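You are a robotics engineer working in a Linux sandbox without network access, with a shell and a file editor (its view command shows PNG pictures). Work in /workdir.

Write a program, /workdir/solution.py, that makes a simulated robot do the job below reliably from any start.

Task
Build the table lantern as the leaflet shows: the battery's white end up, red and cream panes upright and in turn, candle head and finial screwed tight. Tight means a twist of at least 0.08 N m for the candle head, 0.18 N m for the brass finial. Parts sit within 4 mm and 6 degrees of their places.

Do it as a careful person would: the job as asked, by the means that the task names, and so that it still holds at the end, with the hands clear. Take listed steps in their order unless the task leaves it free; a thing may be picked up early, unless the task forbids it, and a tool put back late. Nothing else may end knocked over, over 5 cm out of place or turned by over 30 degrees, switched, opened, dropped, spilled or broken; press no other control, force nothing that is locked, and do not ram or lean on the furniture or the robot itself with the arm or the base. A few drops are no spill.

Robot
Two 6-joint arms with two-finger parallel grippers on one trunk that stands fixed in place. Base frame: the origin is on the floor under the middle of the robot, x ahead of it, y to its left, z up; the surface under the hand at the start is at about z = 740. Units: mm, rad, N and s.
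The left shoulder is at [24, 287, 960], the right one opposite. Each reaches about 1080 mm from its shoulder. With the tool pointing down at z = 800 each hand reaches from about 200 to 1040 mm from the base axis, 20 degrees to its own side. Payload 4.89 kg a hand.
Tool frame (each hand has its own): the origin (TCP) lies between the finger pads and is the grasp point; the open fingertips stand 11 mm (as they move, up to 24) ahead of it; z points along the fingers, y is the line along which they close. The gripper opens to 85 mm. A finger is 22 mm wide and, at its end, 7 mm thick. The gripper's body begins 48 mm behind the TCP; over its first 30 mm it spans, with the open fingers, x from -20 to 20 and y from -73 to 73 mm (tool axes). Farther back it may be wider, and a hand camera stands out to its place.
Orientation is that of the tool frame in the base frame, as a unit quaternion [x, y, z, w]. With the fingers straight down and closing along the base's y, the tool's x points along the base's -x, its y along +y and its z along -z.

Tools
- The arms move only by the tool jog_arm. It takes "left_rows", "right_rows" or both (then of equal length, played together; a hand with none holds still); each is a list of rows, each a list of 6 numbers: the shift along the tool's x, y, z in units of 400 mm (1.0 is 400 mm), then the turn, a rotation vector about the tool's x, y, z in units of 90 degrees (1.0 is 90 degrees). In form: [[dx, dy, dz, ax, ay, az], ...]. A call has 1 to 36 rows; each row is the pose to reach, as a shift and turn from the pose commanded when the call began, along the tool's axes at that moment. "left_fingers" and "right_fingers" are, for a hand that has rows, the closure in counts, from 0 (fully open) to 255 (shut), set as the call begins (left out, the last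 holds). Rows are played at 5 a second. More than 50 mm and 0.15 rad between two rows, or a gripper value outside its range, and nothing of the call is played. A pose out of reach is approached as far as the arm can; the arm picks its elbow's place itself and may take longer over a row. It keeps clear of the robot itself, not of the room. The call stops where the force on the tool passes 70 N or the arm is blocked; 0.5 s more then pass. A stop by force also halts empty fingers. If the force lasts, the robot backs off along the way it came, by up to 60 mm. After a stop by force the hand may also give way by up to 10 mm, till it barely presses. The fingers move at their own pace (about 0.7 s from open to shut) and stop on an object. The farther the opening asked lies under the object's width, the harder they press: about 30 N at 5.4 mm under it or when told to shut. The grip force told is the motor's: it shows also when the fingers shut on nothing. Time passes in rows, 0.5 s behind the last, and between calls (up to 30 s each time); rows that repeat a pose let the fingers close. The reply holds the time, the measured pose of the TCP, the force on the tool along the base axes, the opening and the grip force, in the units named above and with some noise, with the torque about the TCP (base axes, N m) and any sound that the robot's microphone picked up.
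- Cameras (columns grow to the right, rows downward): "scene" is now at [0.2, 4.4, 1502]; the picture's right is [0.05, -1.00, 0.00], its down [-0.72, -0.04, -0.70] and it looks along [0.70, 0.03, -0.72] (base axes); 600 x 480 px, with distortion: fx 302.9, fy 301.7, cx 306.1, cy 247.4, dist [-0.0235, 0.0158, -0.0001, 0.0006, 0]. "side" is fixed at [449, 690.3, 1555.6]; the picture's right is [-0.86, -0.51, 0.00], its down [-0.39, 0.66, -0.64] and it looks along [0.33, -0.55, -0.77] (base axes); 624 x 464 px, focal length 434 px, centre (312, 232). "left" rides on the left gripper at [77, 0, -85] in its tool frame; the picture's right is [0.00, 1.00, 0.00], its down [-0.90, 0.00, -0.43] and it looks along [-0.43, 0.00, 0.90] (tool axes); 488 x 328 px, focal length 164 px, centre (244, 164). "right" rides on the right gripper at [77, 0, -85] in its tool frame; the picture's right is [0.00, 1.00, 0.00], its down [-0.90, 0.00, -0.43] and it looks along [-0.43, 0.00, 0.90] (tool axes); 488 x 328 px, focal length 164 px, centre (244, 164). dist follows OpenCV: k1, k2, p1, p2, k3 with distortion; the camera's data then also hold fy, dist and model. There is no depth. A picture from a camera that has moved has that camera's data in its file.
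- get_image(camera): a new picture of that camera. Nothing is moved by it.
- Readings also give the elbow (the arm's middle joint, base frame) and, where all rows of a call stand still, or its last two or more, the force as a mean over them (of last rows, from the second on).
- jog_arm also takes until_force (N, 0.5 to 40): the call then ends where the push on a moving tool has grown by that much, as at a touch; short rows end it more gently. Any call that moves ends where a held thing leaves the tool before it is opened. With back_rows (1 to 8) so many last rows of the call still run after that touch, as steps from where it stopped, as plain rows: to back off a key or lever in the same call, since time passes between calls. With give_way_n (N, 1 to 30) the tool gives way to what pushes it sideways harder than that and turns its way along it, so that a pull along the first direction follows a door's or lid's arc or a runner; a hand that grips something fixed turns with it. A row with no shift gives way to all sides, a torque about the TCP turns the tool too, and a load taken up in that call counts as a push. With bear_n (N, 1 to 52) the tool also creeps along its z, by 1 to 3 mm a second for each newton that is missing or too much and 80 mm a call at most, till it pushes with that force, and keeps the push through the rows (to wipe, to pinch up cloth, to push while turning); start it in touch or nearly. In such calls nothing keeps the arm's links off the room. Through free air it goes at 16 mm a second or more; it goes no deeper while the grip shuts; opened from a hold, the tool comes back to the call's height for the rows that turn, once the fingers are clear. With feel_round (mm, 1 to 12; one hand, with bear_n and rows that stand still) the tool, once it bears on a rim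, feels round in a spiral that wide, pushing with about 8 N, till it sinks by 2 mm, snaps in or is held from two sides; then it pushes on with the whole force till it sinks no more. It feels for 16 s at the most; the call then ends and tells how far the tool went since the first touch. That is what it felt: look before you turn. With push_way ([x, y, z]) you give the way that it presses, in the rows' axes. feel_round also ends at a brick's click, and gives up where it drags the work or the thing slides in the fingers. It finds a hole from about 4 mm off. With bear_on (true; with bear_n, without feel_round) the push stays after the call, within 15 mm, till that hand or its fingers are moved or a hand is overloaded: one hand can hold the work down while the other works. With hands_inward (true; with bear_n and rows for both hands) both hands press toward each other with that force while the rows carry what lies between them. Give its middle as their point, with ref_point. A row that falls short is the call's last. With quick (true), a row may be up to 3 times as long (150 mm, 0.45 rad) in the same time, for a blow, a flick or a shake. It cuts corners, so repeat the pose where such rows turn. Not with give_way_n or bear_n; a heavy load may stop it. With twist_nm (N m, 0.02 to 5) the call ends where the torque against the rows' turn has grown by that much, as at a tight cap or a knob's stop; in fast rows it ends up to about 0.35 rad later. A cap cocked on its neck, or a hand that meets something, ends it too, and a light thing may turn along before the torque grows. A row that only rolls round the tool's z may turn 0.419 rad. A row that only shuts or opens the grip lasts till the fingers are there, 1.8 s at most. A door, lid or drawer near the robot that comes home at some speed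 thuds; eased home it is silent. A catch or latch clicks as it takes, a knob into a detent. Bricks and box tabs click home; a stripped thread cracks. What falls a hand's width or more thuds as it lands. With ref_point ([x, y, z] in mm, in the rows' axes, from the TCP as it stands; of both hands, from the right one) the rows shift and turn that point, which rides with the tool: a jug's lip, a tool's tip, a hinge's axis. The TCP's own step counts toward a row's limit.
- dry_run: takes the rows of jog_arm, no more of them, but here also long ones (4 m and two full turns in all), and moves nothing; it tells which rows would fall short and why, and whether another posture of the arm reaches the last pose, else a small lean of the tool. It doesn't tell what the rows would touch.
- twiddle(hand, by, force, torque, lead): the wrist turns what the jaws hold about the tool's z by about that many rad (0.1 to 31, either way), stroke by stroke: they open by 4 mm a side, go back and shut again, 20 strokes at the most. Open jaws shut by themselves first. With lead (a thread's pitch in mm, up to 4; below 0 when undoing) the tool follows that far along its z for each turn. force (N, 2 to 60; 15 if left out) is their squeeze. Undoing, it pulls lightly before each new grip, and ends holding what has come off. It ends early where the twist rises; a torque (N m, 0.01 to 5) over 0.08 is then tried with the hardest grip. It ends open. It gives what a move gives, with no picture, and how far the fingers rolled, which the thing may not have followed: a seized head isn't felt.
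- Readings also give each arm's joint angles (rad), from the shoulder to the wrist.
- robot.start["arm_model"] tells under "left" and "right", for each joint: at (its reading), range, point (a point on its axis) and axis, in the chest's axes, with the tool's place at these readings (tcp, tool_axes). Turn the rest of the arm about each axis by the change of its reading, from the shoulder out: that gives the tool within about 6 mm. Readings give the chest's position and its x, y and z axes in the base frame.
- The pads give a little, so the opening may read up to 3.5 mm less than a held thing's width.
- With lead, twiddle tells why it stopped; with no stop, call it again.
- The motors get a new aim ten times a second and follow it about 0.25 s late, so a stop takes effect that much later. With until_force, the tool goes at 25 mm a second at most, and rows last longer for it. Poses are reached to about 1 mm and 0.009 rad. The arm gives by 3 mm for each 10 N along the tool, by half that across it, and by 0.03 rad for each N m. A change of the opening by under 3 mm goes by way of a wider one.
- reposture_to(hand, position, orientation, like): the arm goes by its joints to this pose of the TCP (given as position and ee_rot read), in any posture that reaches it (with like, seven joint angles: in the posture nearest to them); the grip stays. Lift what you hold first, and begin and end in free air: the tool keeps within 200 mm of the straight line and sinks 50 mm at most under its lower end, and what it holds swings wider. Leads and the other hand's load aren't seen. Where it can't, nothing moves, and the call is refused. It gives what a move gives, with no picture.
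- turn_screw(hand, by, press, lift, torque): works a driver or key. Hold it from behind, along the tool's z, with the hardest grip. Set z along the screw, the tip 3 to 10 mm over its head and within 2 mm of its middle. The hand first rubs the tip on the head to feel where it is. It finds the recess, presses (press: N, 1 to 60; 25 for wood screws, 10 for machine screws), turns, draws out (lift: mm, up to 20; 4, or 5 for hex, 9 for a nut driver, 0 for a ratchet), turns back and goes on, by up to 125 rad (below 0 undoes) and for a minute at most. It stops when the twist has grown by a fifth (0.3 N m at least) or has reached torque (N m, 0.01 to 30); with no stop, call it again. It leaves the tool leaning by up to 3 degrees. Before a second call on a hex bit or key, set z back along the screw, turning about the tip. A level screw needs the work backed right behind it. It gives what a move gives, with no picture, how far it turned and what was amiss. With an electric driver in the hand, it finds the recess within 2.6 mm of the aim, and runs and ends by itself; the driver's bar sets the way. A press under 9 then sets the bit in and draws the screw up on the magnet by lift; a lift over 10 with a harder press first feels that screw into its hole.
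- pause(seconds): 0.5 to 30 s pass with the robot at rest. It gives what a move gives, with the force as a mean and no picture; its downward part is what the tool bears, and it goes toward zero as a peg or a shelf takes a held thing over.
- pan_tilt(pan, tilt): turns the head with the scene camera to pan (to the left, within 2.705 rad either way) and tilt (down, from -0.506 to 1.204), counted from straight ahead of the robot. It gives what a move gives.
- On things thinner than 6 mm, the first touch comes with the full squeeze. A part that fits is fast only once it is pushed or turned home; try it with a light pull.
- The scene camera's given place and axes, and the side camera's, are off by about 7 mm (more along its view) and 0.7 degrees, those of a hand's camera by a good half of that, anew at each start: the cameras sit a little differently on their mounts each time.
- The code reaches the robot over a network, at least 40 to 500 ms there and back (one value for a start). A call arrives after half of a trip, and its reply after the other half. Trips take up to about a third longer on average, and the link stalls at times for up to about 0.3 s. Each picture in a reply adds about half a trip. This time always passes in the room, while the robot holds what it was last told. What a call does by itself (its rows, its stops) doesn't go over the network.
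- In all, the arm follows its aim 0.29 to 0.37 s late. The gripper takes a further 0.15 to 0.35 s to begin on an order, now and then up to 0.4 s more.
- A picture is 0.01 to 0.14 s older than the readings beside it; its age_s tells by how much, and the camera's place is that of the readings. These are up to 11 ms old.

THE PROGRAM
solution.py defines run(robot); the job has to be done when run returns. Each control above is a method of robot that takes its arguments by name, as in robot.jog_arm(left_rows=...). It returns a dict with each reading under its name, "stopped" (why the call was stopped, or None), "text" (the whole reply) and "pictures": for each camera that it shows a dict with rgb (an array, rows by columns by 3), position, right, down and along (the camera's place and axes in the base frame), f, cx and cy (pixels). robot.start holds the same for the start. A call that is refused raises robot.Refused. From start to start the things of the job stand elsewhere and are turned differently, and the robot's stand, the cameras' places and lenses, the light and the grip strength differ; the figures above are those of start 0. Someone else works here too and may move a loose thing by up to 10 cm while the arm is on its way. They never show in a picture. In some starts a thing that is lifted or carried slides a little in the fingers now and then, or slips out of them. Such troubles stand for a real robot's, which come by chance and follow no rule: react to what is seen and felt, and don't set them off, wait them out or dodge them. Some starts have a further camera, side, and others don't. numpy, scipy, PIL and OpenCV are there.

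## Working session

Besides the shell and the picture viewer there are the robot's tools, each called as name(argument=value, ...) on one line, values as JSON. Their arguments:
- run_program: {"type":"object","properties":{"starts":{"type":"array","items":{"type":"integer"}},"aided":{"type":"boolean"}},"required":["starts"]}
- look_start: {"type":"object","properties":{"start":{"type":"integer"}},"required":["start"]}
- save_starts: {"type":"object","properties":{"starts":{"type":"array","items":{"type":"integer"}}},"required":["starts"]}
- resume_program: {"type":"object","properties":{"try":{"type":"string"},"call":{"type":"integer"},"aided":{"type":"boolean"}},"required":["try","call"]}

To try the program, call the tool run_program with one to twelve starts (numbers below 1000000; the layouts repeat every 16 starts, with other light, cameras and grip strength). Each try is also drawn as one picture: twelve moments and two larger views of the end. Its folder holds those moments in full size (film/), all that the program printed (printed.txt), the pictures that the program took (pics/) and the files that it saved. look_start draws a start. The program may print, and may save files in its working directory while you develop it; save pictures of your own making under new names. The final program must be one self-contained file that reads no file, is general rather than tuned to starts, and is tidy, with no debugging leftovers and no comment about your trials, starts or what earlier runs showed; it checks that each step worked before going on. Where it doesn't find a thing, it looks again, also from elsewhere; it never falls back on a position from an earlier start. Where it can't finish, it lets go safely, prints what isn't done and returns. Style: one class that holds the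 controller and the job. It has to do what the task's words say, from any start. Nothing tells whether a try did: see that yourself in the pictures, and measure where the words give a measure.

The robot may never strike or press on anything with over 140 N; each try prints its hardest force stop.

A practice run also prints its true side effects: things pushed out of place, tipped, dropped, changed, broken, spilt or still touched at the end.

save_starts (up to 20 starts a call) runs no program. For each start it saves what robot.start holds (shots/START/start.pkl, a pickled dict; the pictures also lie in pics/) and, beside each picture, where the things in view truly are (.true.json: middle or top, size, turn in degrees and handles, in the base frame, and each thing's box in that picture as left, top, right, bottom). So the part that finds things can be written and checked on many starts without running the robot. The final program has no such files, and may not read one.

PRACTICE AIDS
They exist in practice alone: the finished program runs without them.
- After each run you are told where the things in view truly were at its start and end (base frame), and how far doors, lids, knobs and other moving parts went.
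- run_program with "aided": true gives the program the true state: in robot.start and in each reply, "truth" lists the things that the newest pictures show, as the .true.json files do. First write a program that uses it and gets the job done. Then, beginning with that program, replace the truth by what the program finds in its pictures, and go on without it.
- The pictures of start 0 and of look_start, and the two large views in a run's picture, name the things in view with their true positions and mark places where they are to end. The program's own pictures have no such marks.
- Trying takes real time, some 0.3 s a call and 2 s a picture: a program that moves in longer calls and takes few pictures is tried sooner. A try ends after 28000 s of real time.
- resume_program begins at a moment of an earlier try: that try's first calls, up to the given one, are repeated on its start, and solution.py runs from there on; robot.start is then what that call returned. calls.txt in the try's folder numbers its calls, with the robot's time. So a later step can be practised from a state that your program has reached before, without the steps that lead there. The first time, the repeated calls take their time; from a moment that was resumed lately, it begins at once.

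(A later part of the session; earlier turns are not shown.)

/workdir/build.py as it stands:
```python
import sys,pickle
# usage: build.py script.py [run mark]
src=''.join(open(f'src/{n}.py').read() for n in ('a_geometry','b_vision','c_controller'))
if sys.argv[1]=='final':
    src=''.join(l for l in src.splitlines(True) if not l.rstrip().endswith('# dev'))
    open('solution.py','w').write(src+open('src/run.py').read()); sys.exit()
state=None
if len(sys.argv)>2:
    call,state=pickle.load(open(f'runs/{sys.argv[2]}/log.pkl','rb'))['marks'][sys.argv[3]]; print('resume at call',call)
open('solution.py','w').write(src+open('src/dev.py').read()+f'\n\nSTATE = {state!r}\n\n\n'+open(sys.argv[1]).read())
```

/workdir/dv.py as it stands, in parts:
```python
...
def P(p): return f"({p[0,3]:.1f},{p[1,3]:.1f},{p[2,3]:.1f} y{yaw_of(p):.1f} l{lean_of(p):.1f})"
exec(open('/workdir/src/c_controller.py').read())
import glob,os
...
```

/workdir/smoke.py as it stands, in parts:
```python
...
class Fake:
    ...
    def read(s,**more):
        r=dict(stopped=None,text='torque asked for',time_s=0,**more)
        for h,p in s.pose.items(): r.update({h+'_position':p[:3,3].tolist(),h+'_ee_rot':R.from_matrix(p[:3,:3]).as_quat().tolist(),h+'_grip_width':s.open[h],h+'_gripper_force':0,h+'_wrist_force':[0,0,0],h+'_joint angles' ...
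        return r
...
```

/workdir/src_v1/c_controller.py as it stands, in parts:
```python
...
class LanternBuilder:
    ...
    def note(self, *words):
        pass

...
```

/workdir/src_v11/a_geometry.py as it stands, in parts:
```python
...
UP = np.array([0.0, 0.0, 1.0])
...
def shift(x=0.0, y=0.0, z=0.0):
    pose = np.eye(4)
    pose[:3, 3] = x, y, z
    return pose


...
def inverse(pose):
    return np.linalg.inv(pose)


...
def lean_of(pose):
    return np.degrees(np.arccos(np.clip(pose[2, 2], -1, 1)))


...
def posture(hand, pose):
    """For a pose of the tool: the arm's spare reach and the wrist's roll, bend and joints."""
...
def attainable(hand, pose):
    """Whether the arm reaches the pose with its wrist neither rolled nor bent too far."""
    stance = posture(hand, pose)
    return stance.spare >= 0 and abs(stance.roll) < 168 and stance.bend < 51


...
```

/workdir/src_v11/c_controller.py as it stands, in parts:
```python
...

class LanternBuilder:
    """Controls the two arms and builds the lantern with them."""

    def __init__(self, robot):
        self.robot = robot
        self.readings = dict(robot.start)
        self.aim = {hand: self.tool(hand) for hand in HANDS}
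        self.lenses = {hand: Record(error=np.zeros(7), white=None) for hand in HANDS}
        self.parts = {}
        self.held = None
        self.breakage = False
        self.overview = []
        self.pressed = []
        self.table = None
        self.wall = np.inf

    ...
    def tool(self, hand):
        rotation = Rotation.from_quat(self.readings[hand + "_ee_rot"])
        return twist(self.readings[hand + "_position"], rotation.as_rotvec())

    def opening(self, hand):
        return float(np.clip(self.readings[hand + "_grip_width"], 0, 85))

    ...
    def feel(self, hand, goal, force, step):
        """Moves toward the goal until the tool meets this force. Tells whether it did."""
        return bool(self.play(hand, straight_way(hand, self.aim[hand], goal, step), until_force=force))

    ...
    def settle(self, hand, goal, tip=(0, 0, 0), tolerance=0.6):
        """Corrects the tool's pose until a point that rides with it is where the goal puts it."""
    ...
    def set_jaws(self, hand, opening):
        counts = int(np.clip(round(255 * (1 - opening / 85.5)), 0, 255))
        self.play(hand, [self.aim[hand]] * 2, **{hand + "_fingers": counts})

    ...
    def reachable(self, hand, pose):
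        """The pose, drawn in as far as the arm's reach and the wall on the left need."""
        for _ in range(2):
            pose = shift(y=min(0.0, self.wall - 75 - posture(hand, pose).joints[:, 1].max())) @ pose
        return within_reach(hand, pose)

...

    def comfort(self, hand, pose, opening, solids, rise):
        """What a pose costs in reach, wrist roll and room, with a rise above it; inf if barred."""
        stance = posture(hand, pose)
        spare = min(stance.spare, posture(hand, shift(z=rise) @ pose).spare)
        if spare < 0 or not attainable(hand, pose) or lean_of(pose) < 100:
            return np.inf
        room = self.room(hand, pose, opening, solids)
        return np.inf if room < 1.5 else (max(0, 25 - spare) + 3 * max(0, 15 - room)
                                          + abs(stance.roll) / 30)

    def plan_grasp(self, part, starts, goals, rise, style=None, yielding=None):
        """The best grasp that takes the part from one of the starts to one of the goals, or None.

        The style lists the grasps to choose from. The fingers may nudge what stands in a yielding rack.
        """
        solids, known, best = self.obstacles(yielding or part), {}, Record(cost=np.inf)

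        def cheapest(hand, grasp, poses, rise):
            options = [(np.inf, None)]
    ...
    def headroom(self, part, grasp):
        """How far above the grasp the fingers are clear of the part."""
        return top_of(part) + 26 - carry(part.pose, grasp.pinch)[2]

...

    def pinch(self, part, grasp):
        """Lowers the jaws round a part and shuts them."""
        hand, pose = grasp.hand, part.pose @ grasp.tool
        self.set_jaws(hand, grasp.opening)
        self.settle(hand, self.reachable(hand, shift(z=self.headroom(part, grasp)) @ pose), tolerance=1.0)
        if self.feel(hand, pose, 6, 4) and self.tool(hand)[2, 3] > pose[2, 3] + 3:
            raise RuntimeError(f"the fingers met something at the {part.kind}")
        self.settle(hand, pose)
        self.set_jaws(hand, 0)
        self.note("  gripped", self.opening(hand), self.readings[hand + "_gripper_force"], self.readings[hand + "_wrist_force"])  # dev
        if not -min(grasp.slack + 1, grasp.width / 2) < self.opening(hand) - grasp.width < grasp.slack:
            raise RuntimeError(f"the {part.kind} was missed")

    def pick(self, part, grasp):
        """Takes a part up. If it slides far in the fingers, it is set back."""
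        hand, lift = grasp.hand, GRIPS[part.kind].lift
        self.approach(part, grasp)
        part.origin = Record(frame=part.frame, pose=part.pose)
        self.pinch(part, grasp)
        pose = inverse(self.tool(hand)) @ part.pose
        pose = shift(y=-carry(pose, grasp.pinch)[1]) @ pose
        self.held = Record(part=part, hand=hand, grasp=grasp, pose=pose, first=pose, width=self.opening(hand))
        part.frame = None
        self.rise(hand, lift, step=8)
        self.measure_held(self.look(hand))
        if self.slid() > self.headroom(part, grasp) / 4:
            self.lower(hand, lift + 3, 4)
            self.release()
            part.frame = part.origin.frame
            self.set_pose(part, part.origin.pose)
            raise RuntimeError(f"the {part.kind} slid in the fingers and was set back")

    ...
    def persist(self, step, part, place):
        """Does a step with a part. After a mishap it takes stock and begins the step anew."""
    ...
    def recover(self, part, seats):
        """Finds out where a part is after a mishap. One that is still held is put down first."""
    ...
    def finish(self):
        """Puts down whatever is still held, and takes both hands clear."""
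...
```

run_program(starts=[123,124,125,126,127,128,129,130,131,132], aided=true)

```text
start 123: the program ran to its end; ended at 1764 s after 761 calls; force stops 0; side effects: none; picture: runs/038_start123/film.png
truly, at the start (base frame, mm): lantern base middle [871.0, 56.0, 772.0], turned -168.0 degrees; lantern post middle [891.0, 420.0, 817.0], turned 166.0 degrees; red lantern pane middle [931.0, -141.0, 808.0], turned -3.0 degrees; lantern post middle [873.0, 352.0, 817.0], turned 166.0 degrees; cream lantern pane middle [926.0, -246.0, 808.0], turned -3.0 degrees; lantern post middle [856.0, 284.0, 817.0], turned 166.0 degrees; red lantern pane middle [929.0, -176.0, 808.0], turned -3.0 degrees; lantern post middle [943.0, 406.0, 817.0], turned 166.0 degrees; cream lantern pane middle [924.0, -281.0, 808.0], turned -3.0 degrees; lantern post middle [926.0, 339.0, 817.0], turned 166.0 degrees; red lantern pane middle [927.0, -211.0, 808.0], turned -3.0 degrees; lantern post middle [908.0, 271.0, 817.0], turned 166.0 degrees; cream lantern pane middle [922.0, -316.0, 808.0], turned -3.0 degrees; blue battery middle [731.0, 525.0, 764.0], turned 29.0 degrees; frosted chimney middle [694.0, -100.0, 790.0], turned 36.0 degrees; lantern crown middle [724.0, 297.0, 779.0], turned -89.0 degrees
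truly, at the end (base frame, mm): lantern base middle [694.0, 41.0, 772.0], turned -153.0 degrees; lantern post middle [635.0, 79.0, 821.0], turned 147.0 degrees; red lantern pane middle [728.0, 93.0, 829.0], turned 146.0 degrees; lantern post middle [697.0, 112.0, 821.0], turned 87.0 degrees; cream lantern pane middle [666.0, 97.0, 828.0], turned 27.0 degrees; lantern post middle [755.0, 73.0, 821.0], turned 27.0 degrees; red lantern pane middle [632.0, 44.0, 828.0], turned 87.0 degrees; lantern post middle [753.0, 3.0, 821.0], turned -34.0 degrees; cream lantern pane middle [661.0, -11.0, 828.0], turned -33.0 degrees; lantern post middle [691.0, -29.0, 821.0], turned -93.0 degrees; red lantern pane middle [724.0, -14.0, 828.0], turned 28.0 degrees; lantern post middle [632.0, 9.0, 821.0], turned -153.0 degrees; cream lantern pane middle [756.0, 38.0, 828.0], turned 89.0 degrees; blue battery middle [694.0, 42.0, 797.0], turned -20.0 degrees; frosted chimney middle [695.0, 41.0, 816.0], turned 48.0 degrees; lantern crown middle [694.0, 41.0, 921.0], turned -153.0 degrees
the post was dropped on purpose; looking again
the pane was dropped on purpose; looking again
The lantern is built.
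DONE 761 cpu 102

start 124: the program ran to its end; ended at 1741 s after 732 calls; force stops 0; side effects: none; picture: runs/038_start124/film.png
truly, at the start (base frame, mm): lantern base middle [774.0, 234.0, 772.0], turned 3.0 degrees; lantern post middle [769.0, 618.0, 817.0], turned -179.0 degrees; red lantern pane middle [779.0, 32.0, 808.0], turned 17.0 degrees; lantern post middle [769.0, 548.0, 817.0], turned -179.0 degrees; cream lantern pane middle [809.0, -68.0, 808.0], turned 17.0 degrees; lantern post middle [770.0, 478.0, 817.0], turned -179.0 degrees; red lantern pane middle [789.0, -1.0, 808.0], turned 17.0 degrees; lantern post middle [823.0, 619.0, 817.0], turned -179.0 degrees; cream lantern pane middle [820.0, -102.0, 808.0], turned 17.0 degrees; lantern post middle [823.0, 549.0, 817.0], turned -179.0 degrees; red lantern pane middle [799.0, -35.0, 808.0], turned 17.0 degrees; lantern post middle [824.0, 479.0, 817.0], turned -179.0 degrees; cream lantern pane middle [830.0, -135.0, 808.0], turned 17.0 degrees; blue battery middle [832.0, 378.0, 764.0], turned -76.0 degrees; frosted chimney middle [621.0, 163.0, 790.0], turned -70.0 degrees; lantern crown middle [598.0, 465.0, 779.0], turned -88.0 degrees
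truly, at the end (base frame, mm): lantern base middle [630.0, 19.0, 772.0], turned -35.0 degrees; lantern post middle [635.0, 89.0, 821.0], turned 85.0 degrees; red lantern pane middle [692.0, 14.0, 828.0], turned 86.0 degrees; lantern post middle [694.0, 49.0, 821.0], turned 25.0 degrees; cream lantern pane middle [665.0, 70.0, 828.0], turned -34.0 degrees; lantern post middle [688.0, -21.0, 821.0], turned -35.0 degrees; red lantern pane middle [604.0, 75.0, 829.0], turned 25.0 degrees; lantern post middle [624.0, -51.0, 821.0], turned -95.0 degrees; cream lantern pane middle [568.0, 25.0, 828.0], turned 86.0 degrees; lantern post middle [566.0, -11.0, 821.0], turned -155.0 degrees; red lantern pane middle [594.0, -32.0, 828.0], turned -34.0 degrees; lantern post middle [572.0, 59.0, 821.0], turned 146.0 degrees; cream lantern pane middle [657.0, -37.0, 828.0], turned 25.0 degrees; blue battery middle [630.0, 19.0, 797.0], turned -155.0 degrees; frosted chimney middle [629.0, 20.0, 816.0], turned -75.0 degrees; lantern crown middle [631.0, 19.0, 921.0], turned -155.0 degrees
the post was dropped on purpose; looking again
the pane was dropped on purpose; looking again
The lantern is built.
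DONE 732 cpu 118

start 125: the program ran to its end; ended at 1647 s after 693 calls; force stops 0; side effects: none; picture: runs/038_start125/film.png
truly, at the start (base frame, mm): lantern base middle [790.0, 136.0, 772.0], turned 158.0 degrees; lantern post middle [834.0, 437.0, 817.0], turned -178.0 degrees; red lantern pane middle [888.0, -42.0, 808.0], turned -16.0 degrees; lantern post middle [837.0, 368.0, 817.0], turned -178.0 degrees; cream lantern pane middle [859.0, -143.0, 808.0], turned -16.0 degrees; lantern post middle [840.0, 298.0, 817.0], turned -178.0 degrees; red lantern pane middle [878.0, -76.0, 808.0], turned -16.0 degrees; lantern post middle [888.0, 440.0, 817.0], turned -178.0 degrees; cream lantern pane middle [850.0, -177.0, 808.0], turned -16.0 degrees; lantern post middle [891.0, 370.0, 817.0], turned -178.0 degrees; red lantern pane middle [869.0, -110.0, 808.0], turned -16.0 degrees; lantern post middle [894.0, 300.0, 817.0], turned -178.0 degrees; cream lantern pane middle [840.0, -211.0, 808.0], turned -16.0 degrees; blue battery middle [968.0, 458.0, 764.0], turned -47.0 degrees; frosted chimney middle [626.0, 87.0, 790.0], turned 2.0 degrees; lantern crown middle [677.0, 403.0, 779.0], turned -79.0 degrees
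truly, at the end (base frame, mm): lantern base middle [693.0, 22.0, 772.0], turned 152.0 degrees; lantern post middle [690.0, 93.0, 821.0], turned 91.0 degrees; red lantern pane middle [755.0, 24.0, 828.0], turned 91.0 degrees; lantern post middle [752.0, 60.0, 821.0], turned 32.0 degrees; cream lantern pane middle [722.0, 77.0, 828.0], turned -28.0 degrees; lantern post middle [754.0, -10.0, 821.0], turned -28.0 degrees; red lantern pane middle [659.0, 75.0, 828.0], turned 32.0 degrees; lantern post middle [695.0, -48.0, 821.0], turned -89.0 degrees; cream lantern pane middle [631.0, 20.0, 828.0], turned 91.0 degrees; lantern post middle [633.0, -15.0, 821.0], turned -149.0 degrees; red lantern pane middle [663.0, -33.0, 828.0], turned -28.0 degrees; lantern post middle [631.0, 55.0, 821.0], turned 152.0 degrees; cream lantern pane middle [725.0, -31.0, 828.0], turned 32.0 degrees; blue battery middle [692.0, 22.0, 797.0], turned -44.0 degrees; frosted chimney middle [693.0, 22.0, 816.0], turned -11.0 degrees; lantern crown middle [693.0, 22.0, 921.0], turned -88.0 degrees
the post was dropped on purpose; looking again
the pane was dropped on purpose; looking again
The lantern is built.
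DONE 693 cpu 108

start 126: the program ran to its end; ended at 2192 s after 943 calls; force stops 0; side effects: none; picture: runs/038_start126/film.png
truly, at the start (base frame, mm): lantern base middle [840.0, 105.0, 772.0], turned 176.0 degrees; lantern post middle [887.0, 417.0, 817.0], turned -177.0 degrees; red lantern pane middle [936.0, -96.0, 808.0], turned -12.0 degrees; lantern post middle [890.0, 348.0, 817.0], turned -177.0 degrees; cream lantern pane middle [915.0, -198.0, 808.0], turned -12.0 degrees; lantern post middle [894.0, 278.0, 817.0], turned -177.0 degrees; red lantern pane middle [929.0, -130.0, 808.0], turned -12.0 degrees; lantern post middle [941.0, 420.0, 817.0], turned -177.0 degrees; cream lantern pane middle [907.0, -232.0, 808.0], turned -12.0 degrees; lantern post middle [944.0, 350.0, 817.0], turned -177.0 degrees; red lantern pane middle [922.0, -164.0, 808.0], turned -12.0 degrees; lantern post middle [948.0, 280.0, 817.0], turned -177.0 degrees; cream lantern pane middle [900.0, -267.0, 808.0], turned -12.0 degrees; blue battery middle [677.0, 555.0, 764.0], turned 98.0 degrees; frosted chimney middle [632.0, 155.0, 790.0], turned -96.0 degrees; lantern crown middle [728.0, 363.0, 779.0], turned 179.0 degrees
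truly, at the end (base frame, mm): lantern base middle [698.0, 28.0, 772.0], turned 149.0 degrees; lantern post middle [700.0, 98.0, 821.0], turned 89.0 degrees; red lantern pane middle [761.0, 26.0, 828.0], turned 88.0 degrees; lantern post middle [760.0, 62.0, 821.0], turned 28.0 degrees; cream lantern pane middle [731.0, 81.0, 828.0], turned -32.0 degrees; lantern post middle [759.0, -8.0, 821.0], turned -31.0 degrees; red lantern pane middle [668.0, 82.0, 828.0], turned -151.0 degrees; lantern post middle [697.0, -42.0, 821.0], turned -92.0 degrees; cream lantern pane middle [636.0, 29.0, 828.0], turned 88.0 degrees; lantern post middle [637.0, -6.0, 821.0], turned -152.0 degrees; red lantern pane middle [666.0, -25.0, 828.0], turned -32.0 degrees; lantern post middle [638.0, 64.0, 821.0], turned 149.0 degrees; cream lantern pane middle [728.0, -27.0, 828.0], turned 28.0 degrees; blue battery middle [699.0, 28.0, 797.0], turned 35.0 degrees; frosted chimney middle [699.0, 29.0, 816.0], turned -96.0 degrees; lantern crown middle [698.0, 29.0, 921.0], turned 148.0 degrees
the post was dropped on purpose; looking again
the pane was dropped on purpose; looking again
the crown slipped out of the fingers; looking again
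the roof has moved; looking again
The lantern is built.
DONE 943 cpu 199

start 127: the program ran to its end; ended at 1911 s after 785 calls; force stops 0; side effects: none; picture: runs/038_start127/film.png
truly, at the start (base frame, mm): lantern base middle [771.0, 184.0, 772.0], turned -177.0 degrees; lantern post middle [815.0, 508.0, 817.0], turned -175.0 degrees; red lantern pane middle [794.0, 58.0, 808.0], turned 4.0 degrees; lantern post middle [821.0, 438.0, 817.0], turned -175.0 degrees; cream lantern pane middle [801.0, -47.0, 808.0], turned 4.0 degrees; lantern post middle [826.0, 369.0, 817.0], turned -175.0 degrees; red lantern pane middle [796.0, 23.0, 808.0], turned 4.0 degrees; lantern post middle [869.0, 512.0, 817.0], turned -175.0 degrees; cream lantern pane middle [804.0, -82.0, 808.0], turned 4.0 degrees; lantern post middle [875.0, 443.0, 817.0], turned -175.0 degrees; red lantern pane middle [799.0, -12.0, 808.0], turned 4.0 degrees; lantern post middle [880.0, 373.0, 817.0], turned -175.0 degrees; cream lantern pane middle [806.0, -117.0, 808.0], turned 4.0 degrees; blue battery middle [634.0, 534.0, 764.0], turned -97.0 degrees; frosted chimney middle [618.0, 67.0, 790.0], turned -68.0 degrees; lantern crown middle [665.0, 382.0, 779.0], turned -174.0 degrees
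truly, at the end (base frame, mm): lantern base middle [650.0, 96.0, 772.0], turned 150.0 degrees; lantern post middle [649.0, 166.0, 821.0], turned 90.0 degrees; red lantern pane middle [712.0, 96.0, 828.0], turned -91.0 degrees; lantern post middle [711.0, 131.0, 821.0], turned 30.0 degrees; cream lantern pane middle [681.0, 149.0, 828.0], turned 150.0 degrees; lantern post middle [710.0, 61.0, 821.0], turned -29.0 degrees; red lantern pane middle [619.0, 149.0, 828.0], turned 30.0 degrees; lantern post middle [650.0, 25.0, 821.0], turned -91.0 degrees; cream lantern pane middle [587.0, 95.0, 828.0], turned 89.0 degrees; lantern post middle [589.0, 60.0, 821.0], turned -150.0 degrees; red lantern pane middle [619.0, 41.0, 828.0], turned -29.0 degrees; lantern post middle [589.0, 130.0, 821.0], turned 150.0 degrees; cream lantern pane middle [681.0, 42.0, 828.0], turned 31.0 degrees; blue battery middle [650.0, 96.0, 797.0], turned -166.0 degrees; frosted chimney middle [650.0, 96.0, 816.0], turned -53.0 degrees; lantern crown middle [650.0, 96.0, 921.0], turned 151.0 degrees
the post was dropped on purpose; looking again
the pane was dropped on purpose; looking again
the finial slipped out of the fingers; looking again
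The lantern is built.
DONE 785 cpu 178

start 128: the program ran to its end; ended at 1792 s after 686 calls; force stops 0; side effects: none; picture: runs/038_start128/film.png
truly, at the start (base frame, mm): lantern base middle [824.0, 188.0, 772.0], turned 15.0 degrees; lantern post middle [831.0, 492.0, 817.0], turned 179.0 degrees; red lantern pane middle [857.0, 36.0, 808.0], turned -2.0 degrees; lantern post middle [829.0, 422.0, 817.0], turned 179.0 degrees; cream lantern pane middle [853.0, -69.0, 808.0], turned -2.0 degrees; lantern post middle [828.0, 352.0, 817.0], turned 179.0 degrees; red lantern pane middle [856.0, 1.0, 808.0], turned -2.0 degrees; lantern post middle [885.0, 490.0, 817.0], turned 179.0 degrees; cream lantern pane middle [852.0, -104.0, 808.0], turned -2.0 degrees; lantern post middle [883.0, 420.0, 817.0], turned 179.0 degrees; red lantern pane middle [855.0, -34.0, 808.0], turned -2.0 degrees; lantern post middle [882.0, 350.0, 817.0], turned 179.0 degrees; cream lantern pane middle [851.0, -139.0, 808.0], turned -2.0 degrees; blue battery middle [986.0, 447.0, 764.0], turned -65.0 degrees; frosted chimney middle [614.0, 111.0, 790.0], turned 4.0 degrees; lantern crown middle [652.0, 407.0, 779.0], turned -94.0 degrees
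truly, at the end (base frame, mm): lantern base middle [657.0, -23.0, 772.0], turned -31.0 degrees; lantern post middle [658.0, 47.0, 821.0], turned 90.0 degrees; red lantern pane middle [720.0, -24.0, 828.0], turned -91.0 degrees; lantern post middle [719.0, 11.0, 821.0], turned 29.0 degrees; cream lantern pane middle [690.0, 30.0, 828.0], turned -30.0 degrees; lantern post middle [718.0, -59.0, 821.0], turned -31.0 degrees; red lantern pane middle [627.0, 31.0, 828.0], turned 30.0 degrees; lantern post middle [656.0, -93.0, 821.0], turned -91.0 degrees; cream lantern pane middle [596.0, -22.0, 828.0], turned 90.0 degrees; lantern post middle [597.0, -57.0, 821.0], turned -151.0 degrees; red lantern pane middle [626.0, -76.0, 828.0], turned -31.0 degrees; lantern post middle [598.0, 13.0, 821.0], turned 149.0 degrees; cream lantern pane middle [687.0, -78.0, 828.0], turned 29.0 degrees; blue battery middle [657.0, -23.0, 797.0], turned -40.0 degrees; frosted chimney middle [657.0, -23.0, 816.0], turned 3.0 degrees; lantern crown middle [658.0, -22.0, 921.0], turned -152.0 degrees
the post was dropped on purpose; looking again
the pane was dropped on purpose; looking again
The lantern is built.
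DONE 686 cpu 117

start 129: the program ran to its end; ended at 1889 s after 732 calls; force stops 0; side effects: none; picture: runs/038_start129/film.png
truly, at the start (base frame, mm): lantern base middle [664.0, 50.0, 772.0], turned 105.0 degrees; lantern post middle [796.0, 359.0, 817.0], turned 172.0 degrees; red lantern pane middle [800.0, -130.0, 808.0], turned 10.0 degrees; lantern post middle [786.0, 289.0, 817.0], turned 172.0 degrees; cream lantern pane middle [818.0, -233.0, 808.0], turned 10.0 degrees; lantern post middle [775.0, 220.0, 817.0], turned 172.0 degrees; red lantern pane middle [806.0, -164.0, 808.0], turned 10.0 degrees; lantern post middle [849.0, 351.0, 817.0], turned 172.0 degrees; cream lantern pane middle [824.0, -268.0, 808.0], turned 10.0 degrees; lantern post middle [839.0, 281.0, 817.0], turned 172.0 degrees; red lantern pane middle [812.0, -199.0, 808.0], turned 10.0 degrees; lantern post middle [829.0, 212.0, 817.0], turned 172.0 degrees; cream lantern pane middle [830.0, -302.0, 808.0], turned 10.0 degrees; blue battery middle [749.0, 432.0, 764.0], turned 3.0 degrees; frosted chimney middle [598.0, -125.0, 790.0], turned 60.0 degrees; lantern crown middle [603.0, 285.0, 779.0], turned -177.0 degrees
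truly, at the end (base frame, mm): lantern base middle [670.0, 51.0, 772.0], turned 93.0 degrees; lantern post middle [667.0, 121.0, 821.0], turned 92.0 degrees; red lantern pane middle [733.0, 54.0, 828.0], turned 92.0 degrees; lantern post middle [729.0, 89.0, 821.0], turned 32.0 degrees; cream lantern pane middle [699.0, 106.0, 828.0], turned -28.0 degrees; lantern post middle [733.0, 19.0, 821.0], turned -26.0 degrees; red lantern pane middle [637.0, 103.0, 828.0], turned 32.0 degrees; lantern post middle [674.0, -19.0, 821.0], turned -88.0 degrees; cream lantern pane middle [608.0, 48.0, 828.0], turned 92.0 degrees; lantern post middle [611.0, 13.0, 821.0], turned -148.0 degrees; red lantern pane middle [643.0, -5.0, 828.0], turned -28.0 degrees; lantern post middle [608.0, 83.0, 821.0], turned 153.0 degrees; cream lantern pane middle [704.0, -1.0, 828.0], turned 33.0 degrees; blue battery middle [670.0, 50.0, 797.0], turned 172.0 degrees; frosted chimney middle [671.0, 50.0, 816.0], turned 63.0 degrees; lantern crown middle [670.0, 51.0, 921.0], turned 153.0 degrees
the post was dropped on purpose; looking again
the pane was dropped on purpose; looking again
The lantern is built.
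DONE 732 cpu 166

start 130: the program ran to its end; ended at 781 s after 340 calls; force stops 0; side effects: none; picture: runs/038_start130/film.png
truly, at the start (base frame, mm): lantern base middle [836.0, 143.0, 772.0], turned -92.0 degrees; lantern post middle [870.0, 507.0, 817.0], turned 179.0 degrees; red lantern pane middle [924.0, -12.0, 808.0], turned -3.0 degrees; lantern post middle [869.0, 437.0, 817.0], turned 179.0 degrees; cream lantern pane middle [918.0, -117.0, 808.0], turned -3.0 degrees; lantern post middle [868.0, 367.0, 817.0], turned 179.0 degrees; red lantern pane middle [922.0, -47.0, 808.0], turned -3.0 degrees; lantern post middle [924.0, 506.0, 817.0], turned 179.0 degrees; cream lantern pane middle [917.0, -152.0, 808.0], turned -3.0 degrees; lantern post middle [923.0, 436.0, 817.0], turned 179.0 degrees; red lantern pane middle [920.0, -82.0, 808.0], turned -3.0 degrees; lantern post middle [922.0, 366.0, 817.0], turned 179.0 degrees; cream lantern pane middle [915.0, -186.0, 808.0], turned -3.0 degrees; blue battery middle [596.0, 182.0, 764.0], turned 72.0 degrees; frosted chimney middle [699.0, 228.0, 790.0], turned -69.0 degrees; lantern crown middle [706.0, 383.0, 779.0], turned -99.0 degrees
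truly, at the end (base frame, mm): lantern base middle [694.0, 49.0, 772.0], turned -85.0 degrees; lantern post middle [870.0, 507.0, 817.0], turned 179.0 degrees; red lantern pane middle [924.0, -12.0, 808.0], turned -3.0 degrees; lantern post middle [844.0, 436.0, 813.0], turned 176.0 degrees; cream lantern pane middle [918.0, -117.0, 808.0], turned -3.0 degrees; lantern post middle [757.0, 19.0, 821.0], turned -25.0 degrees; red lantern pane middle [922.0, -47.0, 808.0], turned -3.0 degrees; lantern post middle [924.0, 506.0, 817.0], turned 179.0 degrees; cream lantern pane middle [917.0, -152.0, 808.0], turned -3.0 degrees; lantern post middle [923.0, 436.0, 817.0], turned 179.0 degrees; red lantern pane middle [920.0, -82.0, 808.0], turned -3.0 degrees; lantern post middle [922.0, 366.0, 817.0], turned 179.0 degrees; cream lantern pane middle [915.0, -186.0, 808.0], turned -3.0 degrees; blue battery middle [694.0, 50.0, 797.0], turned 60.0 degrees; frosted chimney middle [693.0, 50.0, 816.0], turned -80.0 degrees; lantern crown middle [706.0, 383.0, 779.0], turned -99.0 degrees
the post was dropped on purpose; looking again
the fingers met something at the post; looking again
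the fingers met something at the post; looking again
the fingers met something at the post; looking again
the fingers met something at the post; looking again
the fingers met something at the post; looking again
the fingers met something at the post; looking again
Not finished: the post could not be handled. Not set in: 5 x post, 6 x pane, 1 x crown, 1 x roof, 1 x finial.
DONE 340 cpu 75

start 131: the program ran to its end; ended at 1912 s after 695 calls; force stops 0; side effects: none; picture: runs/038_start131/film.png
truly, at the start (base frame, mm): lantern base middle [776.0, 104.0, 772.0], turned 90.0 degrees; lantern post middle [791.0, 394.0, 817.0], turned 178.0 degrees; red lantern pane middle [774.0, -61.0, 808.0], turned 1.0 degrees; lantern post middle [788.0, 324.0, 817.0], turned 178.0 degrees; cream lantern pane middle [776.0, -166.0, 808.0], turned 1.0 degrees; lantern post middle [785.0, 254.0, 817.0], turned 178.0 degrees; red lantern pane middle [774.0, -96.0, 808.0], turned 1.0 degrees; lantern post middle [845.0, 392.0, 817.0], turned 178.0 degrees; cream lantern pane middle [776.0, -201.0, 808.0], turned 1.0 degrees; lantern post middle [842.0, 322.0, 817.0], turned 178.0 degrees; red lantern pane middle [775.0, -131.0, 808.0], turned 1.0 degrees; lantern post middle [839.0, 252.0, 817.0], turned 178.0 degrees; cream lantern pane middle [777.0, -236.0, 808.0], turned 1.0 degrees; blue battery middle [845.0, 522.0, 764.0], turned 139.0 degrees; frosted chimney middle [607.0, 1.0, 790.0], turned 162.0 degrees; lantern crown middle [644.0, 329.0, 779.0], turned -98.0 degrees
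truly, at the end (base frame, mm): lantern base middle [681.0, 45.0, 772.0], turned 88.0 degrees; lantern post middle [683.0, 115.0, 821.0], turned 88.0 degrees; red lantern pane middle [744.0, 43.0, 828.0], turned -93.0 degrees; lantern post middle [743.0, 78.0, 821.0], turned 28.0 degrees; cream lantern pane middle [714.0, 98.0, 828.0], turned -32.0 degrees; lantern post middle [741.0, 8.0, 821.0], turned -33.0 degrees; red lantern pane middle [652.0, 100.0, 829.0], turned 28.0 degrees; lantern post middle [680.0, -25.0, 821.0], turned -92.0 degrees; cream lantern pane middle [619.0, 47.0, 828.0], turned 88.0 degrees; lantern post middle [620.0, 12.0, 821.0], turned -152.0 degrees; red lantern pane middle [649.0, -8.0, 828.0], turned -32.0 degrees; lantern post middle [622.0, 82.0, 821.0], turned 147.0 degrees; cream lantern pane middle [711.0, -10.0, 829.0], turned 28.0 degrees; blue battery middle [681.0, 45.0, 797.0], turned 91.0 degrees; frosted chimney middle [681.0, 45.0, 816.0], turned 175.0 degrees; lantern crown middle [681.0, 45.0, 921.0], turned -154.0 degrees
the candle head is not where it was; looking again
the post was dropped on purpose; looking again
the pane was dropped on purpose; looking again
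The lantern is built.
DONE 695 cpu 135

start 132: the program ran to its end; ended at 2032 s after 785 calls; force stops 0; side effects: none; picture: runs/038_start132/film.png
truly, at the start (base frame, mm): lantern base middle [807.0, 262.0, 772.0], turned -90.0 degrees; lantern post middle [798.0, 574.0, 817.0], turned -175.0 degrees; red lantern pane middle [869.0, 67.0, 808.0], turned -5.0 degrees; lantern post middle [805.0, 505.0, 817.0], turned -175.0 degrees; cream lantern pane middle [859.0, -37.0, 808.0], turned -5.0 degrees; lantern post middle [811.0, 435.0, 817.0], turned -175.0 degrees; red lantern pane middle [866.0, 32.0, 808.0], turned -5.0 degrees; lantern post middle [852.0, 579.0, 817.0], turned -175.0 degrees; cream lantern pane middle [856.0, -72.0, 808.0], turned -5.0 degrees; lantern post middle [858.0, 510.0, 817.0], turned -175.0 degrees; red lantern pane middle [862.0, -2.0, 808.0], turned -5.0 degrees; lantern post middle [865.0, 440.0, 817.0], turned -175.0 degrees; cream lantern pane middle [852.0, -107.0, 808.0], turned -5.0 degrees; blue battery middle [913.0, 692.0, 764.0], turned 148.0 degrees; frosted chimney middle [591.0, 203.0, 790.0], turned 166.0 degrees; lantern crown middle [651.0, 502.0, 779.0], turned -96.0 degrees
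truly, at the end (base frame, mm): lantern base middle [653.0, 76.0, 772.0], turned -88.0 degrees; lantern post middle [651.0, 146.0, 821.0], turned 91.0 degrees; red lantern pane middle [715.0, 77.0, 828.0], turned -89.0 degrees; lantern post middle [712.0, 112.0, 821.0], turned 31.0 degrees; cream lantern pane middle [683.0, 130.0, 829.0], turned -29.0 degrees; lantern post middle [715.0, 43.0, 821.0], turned -29.0 degrees; red lantern pane middle [621.0, 129.0, 828.0], turned 31.0 degrees; lantern post middle [655.0, 6.0, 821.0], turned -89.0 degrees; cream lantern pane middle [591.0, 74.0, 828.0], turned 91.0 degrees; lantern post middle [594.0, 39.0, 821.0], turned -149.0 degrees; red lantern pane middle [624.0, 21.0, 828.0], turned -29.0 degrees; lantern post middle [592.0, 109.0, 821.0], turned 151.0 degrees; cream lantern pane middle [686.0, 23.0, 828.0], turned 31.0 degrees; blue battery middle [653.0, 76.0, 797.0], turned 106.0 degrees; frosted chimney middle [654.0, 76.0, 816.0], turned 153.0 degrees; lantern crown middle [653.0, 76.0, 921.0], turned -150.0 degrees
the post was dropped on purpose; looking again
the pane was dropped on purpose; looking again
The lantern is built.
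DONE 785 cpu 150
```

```bash
cd /workdir; grep -n "DROP" runs/038_start130/log.txt; awk '/DROP/{f=1} f' runs/038_start130/log.txt | grep -v "in rack\|remeasured" | cut -c1-220 | head -70; cat t32.py
```

```text
181:[251] DROP post 1 4 35 (868.6,437.1,848.4 y178.8 l0.4) (693.6,49.0,740.0 y-25.3 l0.0)
[251] DROP post 1 4 35 (868.6,437.1,848.4 y178.8 l0.4) (693.6,49.0,740.0 y-25.3 l0.0)
[252]     < jog_arm heard: thud
the post was dropped on purpose; looking again
[252] MARK mishap 252 t 576.9
[261]   loose post (865.0,430.3,740.0 y75.1 l0.0) s0.44 n90 0.13 False 0.3
[261]   loose post (586.1,807.3,749.9 y90.0 l90.0) s0.41 n178 0.52 False 0.44
[261]   loose post (813.3,788.5,749.9 y23.1 l90.0) s0.12 n96 0.02 False -0.19
[261]   loose post (811.6,434.3,876.3 y-1.6 l154.0) s0.82 n153 0.61 False 0.98
[261]   loose post (807.5,785.0,749.1 y0.2 l90.0) s0.62 n140 0.42 False 0.54
[261]   loose post (749.2,88.1,750.2 y122.7 l2.4) s0.59 n167 0.04 True 0.65
[261]   loose post (868.6,440.9,746.3 y-177.2 l16.4) s0.64 n116 0.3 True 0.85
[268]   loose post (811.1,434.1,876.1 y-2.5 l152.2) s0.91 n234 0.57 False 1.08
[268]   loose post (811.1,434.1,876.1 y-2.5 l152.3) s0.92 n234 0.57 False 1.09
[268]   loose post (885.0,411.4,740.0 y-25.5 l0.0) s0.25 n233 -0.0 False 0.08
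[268]   loose post (586.6,549.0,749.1 y-89.2 l90.0) s0.43 n166 0.07 False 0.13
[268]   loose post (583.1,637.1,749.1 y-90.5 l90.0) s0.62 n71 0.08 False 0.24
[268]   loose post (759.9,90.6,750.0 y-105.9 l5.5) s0.78 n10 0.02 True 0.36
[268]   loose post (867.7,442.7,746.0 y178.0 l23.7) s0.80 n223 0.54 True 1.22
[268] FOUND post (867.7,442.7,746.0 y178.0 l23.7) [839.55 438.34 811.17] 1.22 True
[268] plan post 1 1 ('left', '(0.0,0.0,132.4 y-90.0 l180.0)', '(815.2,434.5,867.3 y86.0 l156.3)', 4)
[270]   track post rack (897.9,436.7,740.0 y-1.4 l0.0) s0.90 n344 [0.28 0.5 ]
[272]   track post rack (897.6,436.4,740.0 y-1.4 l0.0) s0.89 n343 [-0.27 -0.25]
[275]     < jog_arm stopped in row 8 (left hand): touch
the fingers met something at the post; looking again
[275] MARK mishap 275 t 659.2
[280]   track post rack (897.6,436.3,740.0 y-1.5 l0.0) s0.89 n340 [-0.03 -0.14]
[280] plan post 1 1 ('left', '(0.0,0.0,132.4 y-90.0 l180.0)', '(815.7,434.9,867.5 y86.3 l156.6)', 4)
[282]   track post rack (897.9,436.6,740.0 y-1.4 l0.0) s0.89 n341 [0.25 0.28]
[284]   track post rack (897.6,436.4,740.0 y-1.4 l0.0) s0.89 n342 [-0.31 -0.22]
[288]     < jog_arm stopped in row 7 (left hand): touch
the fingers met something at the post; looking again
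[288] MARK mishap 288 t 682.4
[293]   track post rack (897.9,436.3,740.0 y-1.7 l0.0) s0.89 n338 [ 0.29 -0.09]
[293] plan post 1 1 ('left', '(0.0,0.0,132.4 y-90.0 l180.0)', '(815.8,434.8,867.4 y86.6 l156.4)', 4)
[295]   track post rack (897.7,436.5,740.0 y-1.5 l0.0) s0.90 n339 [-0.17  0.21]
[297]   track post rack (897.6,436.5,740.0 y-1.4 l0.0) s0.90 n340 [-0.08  0.06]
[300]     < jog_arm stopped in row 8 (left hand): touch
the fingers met something at the post; looking again
[300] MARK mishap 300 t 704.7
[305]   track post rack (897.9,436.0,740.0 y-1.5 l0.0) s0.90 n343 [ 0.28 -0.54]
[305] plan post 1 1 ('left', '(0.0,0.0,132.4 y-90.0 l180.0)', '(815.9,434.5,867.5 y86.7 l156.1)', 4)
[307]   track post rack (897.7,436.5,740.0 y-1.4 l0.0) s0.90 n339 [-0.14  0.54]
[309]   track post rack (897.8,436.6,740.0 y-1.4 l0.0) s0.88 n340 [0.03 0.01]
[312]     < jog_arm stopped in row 6 (left hand): touch
the fingers met something at the post; looking again
[312] MARK mishap 312 t 726.2
[317]   track post rack (897.7,436.2,740.0 y-1.5 l0.0) s0.91 n338 [-0.03 -0.34]
[317] plan post 1 1 ('left', '(0.0,0.0,132.4 y-90.0 l180.0)', '(815.9,434.3,867.5 y86.8 l155.5)', 4)
[319]   track post rack (897.8,436.4,740.0 y-1.3 l0.0) s0.90 n340 [0.04 0.16]
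[321]   track post rack (897.9,436.5,740.0 y-1.4 l0.0) s0.88 n338 [0.11 0.11]
[323]     < jog_arm stopped in row 8 (left hand): touch
the fingers met something at the post; looking again
[323] MARK mishap 323 t 748.0
[328]   track post rack (897.8,436.5,740.0 y-1.4 l0.0) s0.91 n342 [-0.1   0.02]
[328] plan post 1 1 ('left', '(0.0,0.0,132.4 y-90.0 l180.0)', '(816.0,434.6,867.6 y86.6 l155.1)', 4)
[330]   track post rack (897.9,436.5,740.0 y-1.4 l0.0) s0.91 n347 [ 0.13 -0.02]
[332]   track post rack (897.9,436.5,740.0 y-1.4 l0.0) s0.90 n340 [0.02 0.01]
[336]     < jog_arm stopped in row 7 (left hand): touch
the fingers met something at the post; looking again
[336] MARK mishap 336 t 771.0
[336] TROUBLE Traceback (most recent call last):
  File "solution.py", line 2185, in work
    self.build()
    ~~~~~~~~~~^^
  File "solution.py", line 2161, in build
    self.install_all(self.members(self.parts["post rack"]), POST_SEATS)
    ~~~~~~~~~~~~~~~~^^^^^^^^^^^^^^^^^^^^^^^^^^^^^^^^^^^^^^^^^^^^^^^^^^^
  File "solution.py", line 2155, in install_all
    self.persist(self.install, part, part.seat)
    ~~~~~~~~~~~~^^^^^^^^^^^^^^^^^^^^^^^^^^^^^^^
# t32.py run:call[:kind] ... crops round the base
from dv import *
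ims=[]
for a in sys.argv[1:]:
    r,c,*k=a.split(':'); S=shots(r); c=max(x for x in S if x<=int(c)); v=getview(S,c); name=k[0] if k else 'base'
    px=project(v,v.parts[name][1][:3,3]+(0,0,30)).astype(int); im=(np.asarray(v.raw)[:,:,::-1]*1.4).clip(0,255).astype(np.uint8)
    im=cv2.getRectSubPix(im,(170,170),(float(px[0]),float(px[1]))); im=fitto(im,370); cv2.putText(im,a,(3,14),0,.45,(0,255,255),1); ims.append(im)
cv2.imwrite('v/a.png',mont(ims,4))
```

View /workdir/runs/038_start130/film.png

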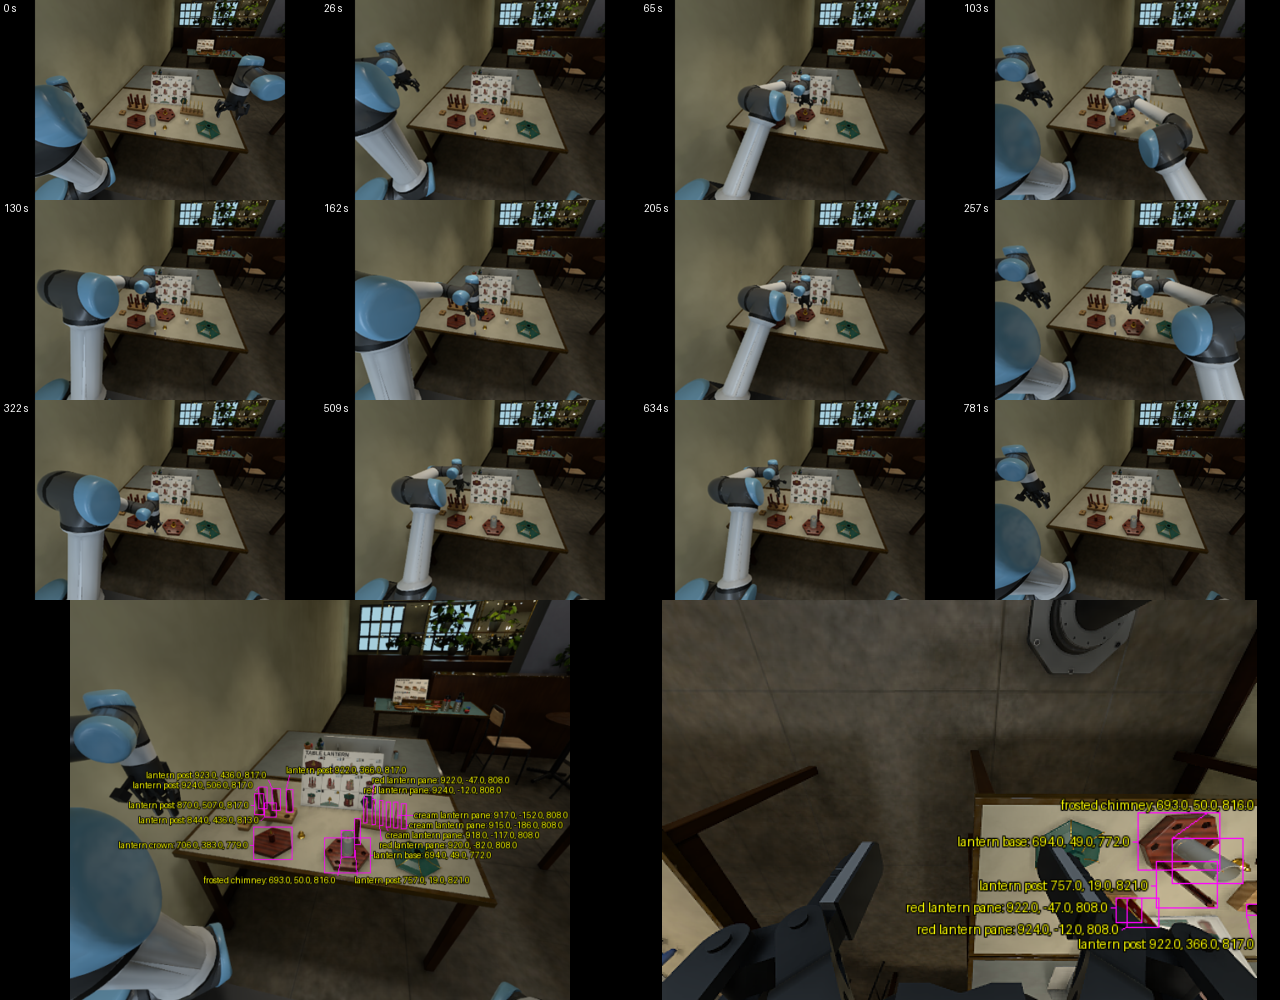

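```bash
cd /workdir && export OMP_NUM_THREADS=1 OPENBLAS_NUM_THREADS=1; python3 - <<'EOF'
p='src/c_controller.py'; s=open(p).read()
old=s[s.index('    def pinch('):s.index('    def pick(')]
new='''    def pinch(self, part, grasp):
        """Lowers the jaws round a part, along the plane between them, and shuts them."""
        hand, pose = grasp.hand, part.pose @ grasp.tool
        way = UP - pose[:3, 1] * pose[2, 1]
        above = shift(*way * self.headroom(part, grasp) / max(way[2], 0.5)) @ pose
        self.set_jaws(hand, grasp.opening)
        self.settle(hand, self.reachable(hand, above), tolerance=1.0)
        if self.feel(hand, pose, 6, 4) and self.tool(hand)[2, 3] > pose[2, 3] + 3:
            self.failed_pinches.append(pose)
            raise RuntimeError(f"the fingers met something at the {part.kind}")
        self.settle(hand, pose)
        self.set_jaws(hand, 0)
        self.note("  gripped", self.opening(hand), self.readings[hand + "_gripper_force"], self.readings[hand + "_wrist_force"])  # dev
        if not -min(grasp.slack + 1, grasp.width / 2) < self.opening(hand) - grasp.width < grasp.slack:
            self.failed_pinches.append(pose)
            raise RuntimeError(f"the {part.kind} was missed")

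'''
s=s.replace(old,new)
old=s[s.index('    def comfort('):s.index('    def plan_grasp(')]
new='''    def comfort(self, hand, pose, opening, solids, rise):
        """What a pose, with a rise above it, costs in reach, roll, room and failures; inf if barred."""
        stance = posture(hand, pose)
        spare = min(stance.spare, posture(hand, shift(z=rise) @ pose).spare)
        if spare < 0 or not attainable(hand, pose) or lean_of(pose) < 100:
            return np.inf
        room = self.room(hand, pose, opening, solids)
        failures = sum(same_pinch(pose, other) for other in self.failed_pinches)
        return np.inf if room < 1.5 else (max(0, 25 - spare) + 3 * max(0, 15 - room)
                                          + abs(stance.roll) / 30 + 12 * failures)

'''
s=s.replace(old,new)
s=s.replace('''        self.pressed = []
''','''        self.pressed = []
        self.failed_pinches = []
''')
s=s.replace('''class LanternBuilder:''','''def same_pinch(one, other):
    """Whether two poses of the tool put the fingers at about the same places."""
    step = inverse(one) @ other
    return np.linalg.norm(step[:3, 3]) < 5 and min(abs(step[1, 1]), step[2, 2]) > 0.98


class LanternBuilder:''')
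open(p,'w').write(s)
EOF
cat > s13.py <<'EOF'
def script(b):
    part = b.parts["post 1"]
    b.recover(part, [b.parts["base"].pose @ part.seat])
    b.persist(b.install, part, part.seat)
    b.finish()
EOF
python3 build.py s13.py 038_start130 "mishap 252"; sed -n 250,255p runs/038_start130/calls.txt | cut -c1-150; cat rs.sh
```

```text
resume at call 252
250 573.5 s get_image
251 575.6 s jog_arm
252 576.9 s jog_arm
253 578.5 s jog_arm
254 583.4 s jog_arm
255 586.8 s jog_arm
#!/bin/bash
# rs.sh RUN mark name
python3 build.py s8.py "$1" "$2"; echo "NAME = '$3'" >> solution.py
```

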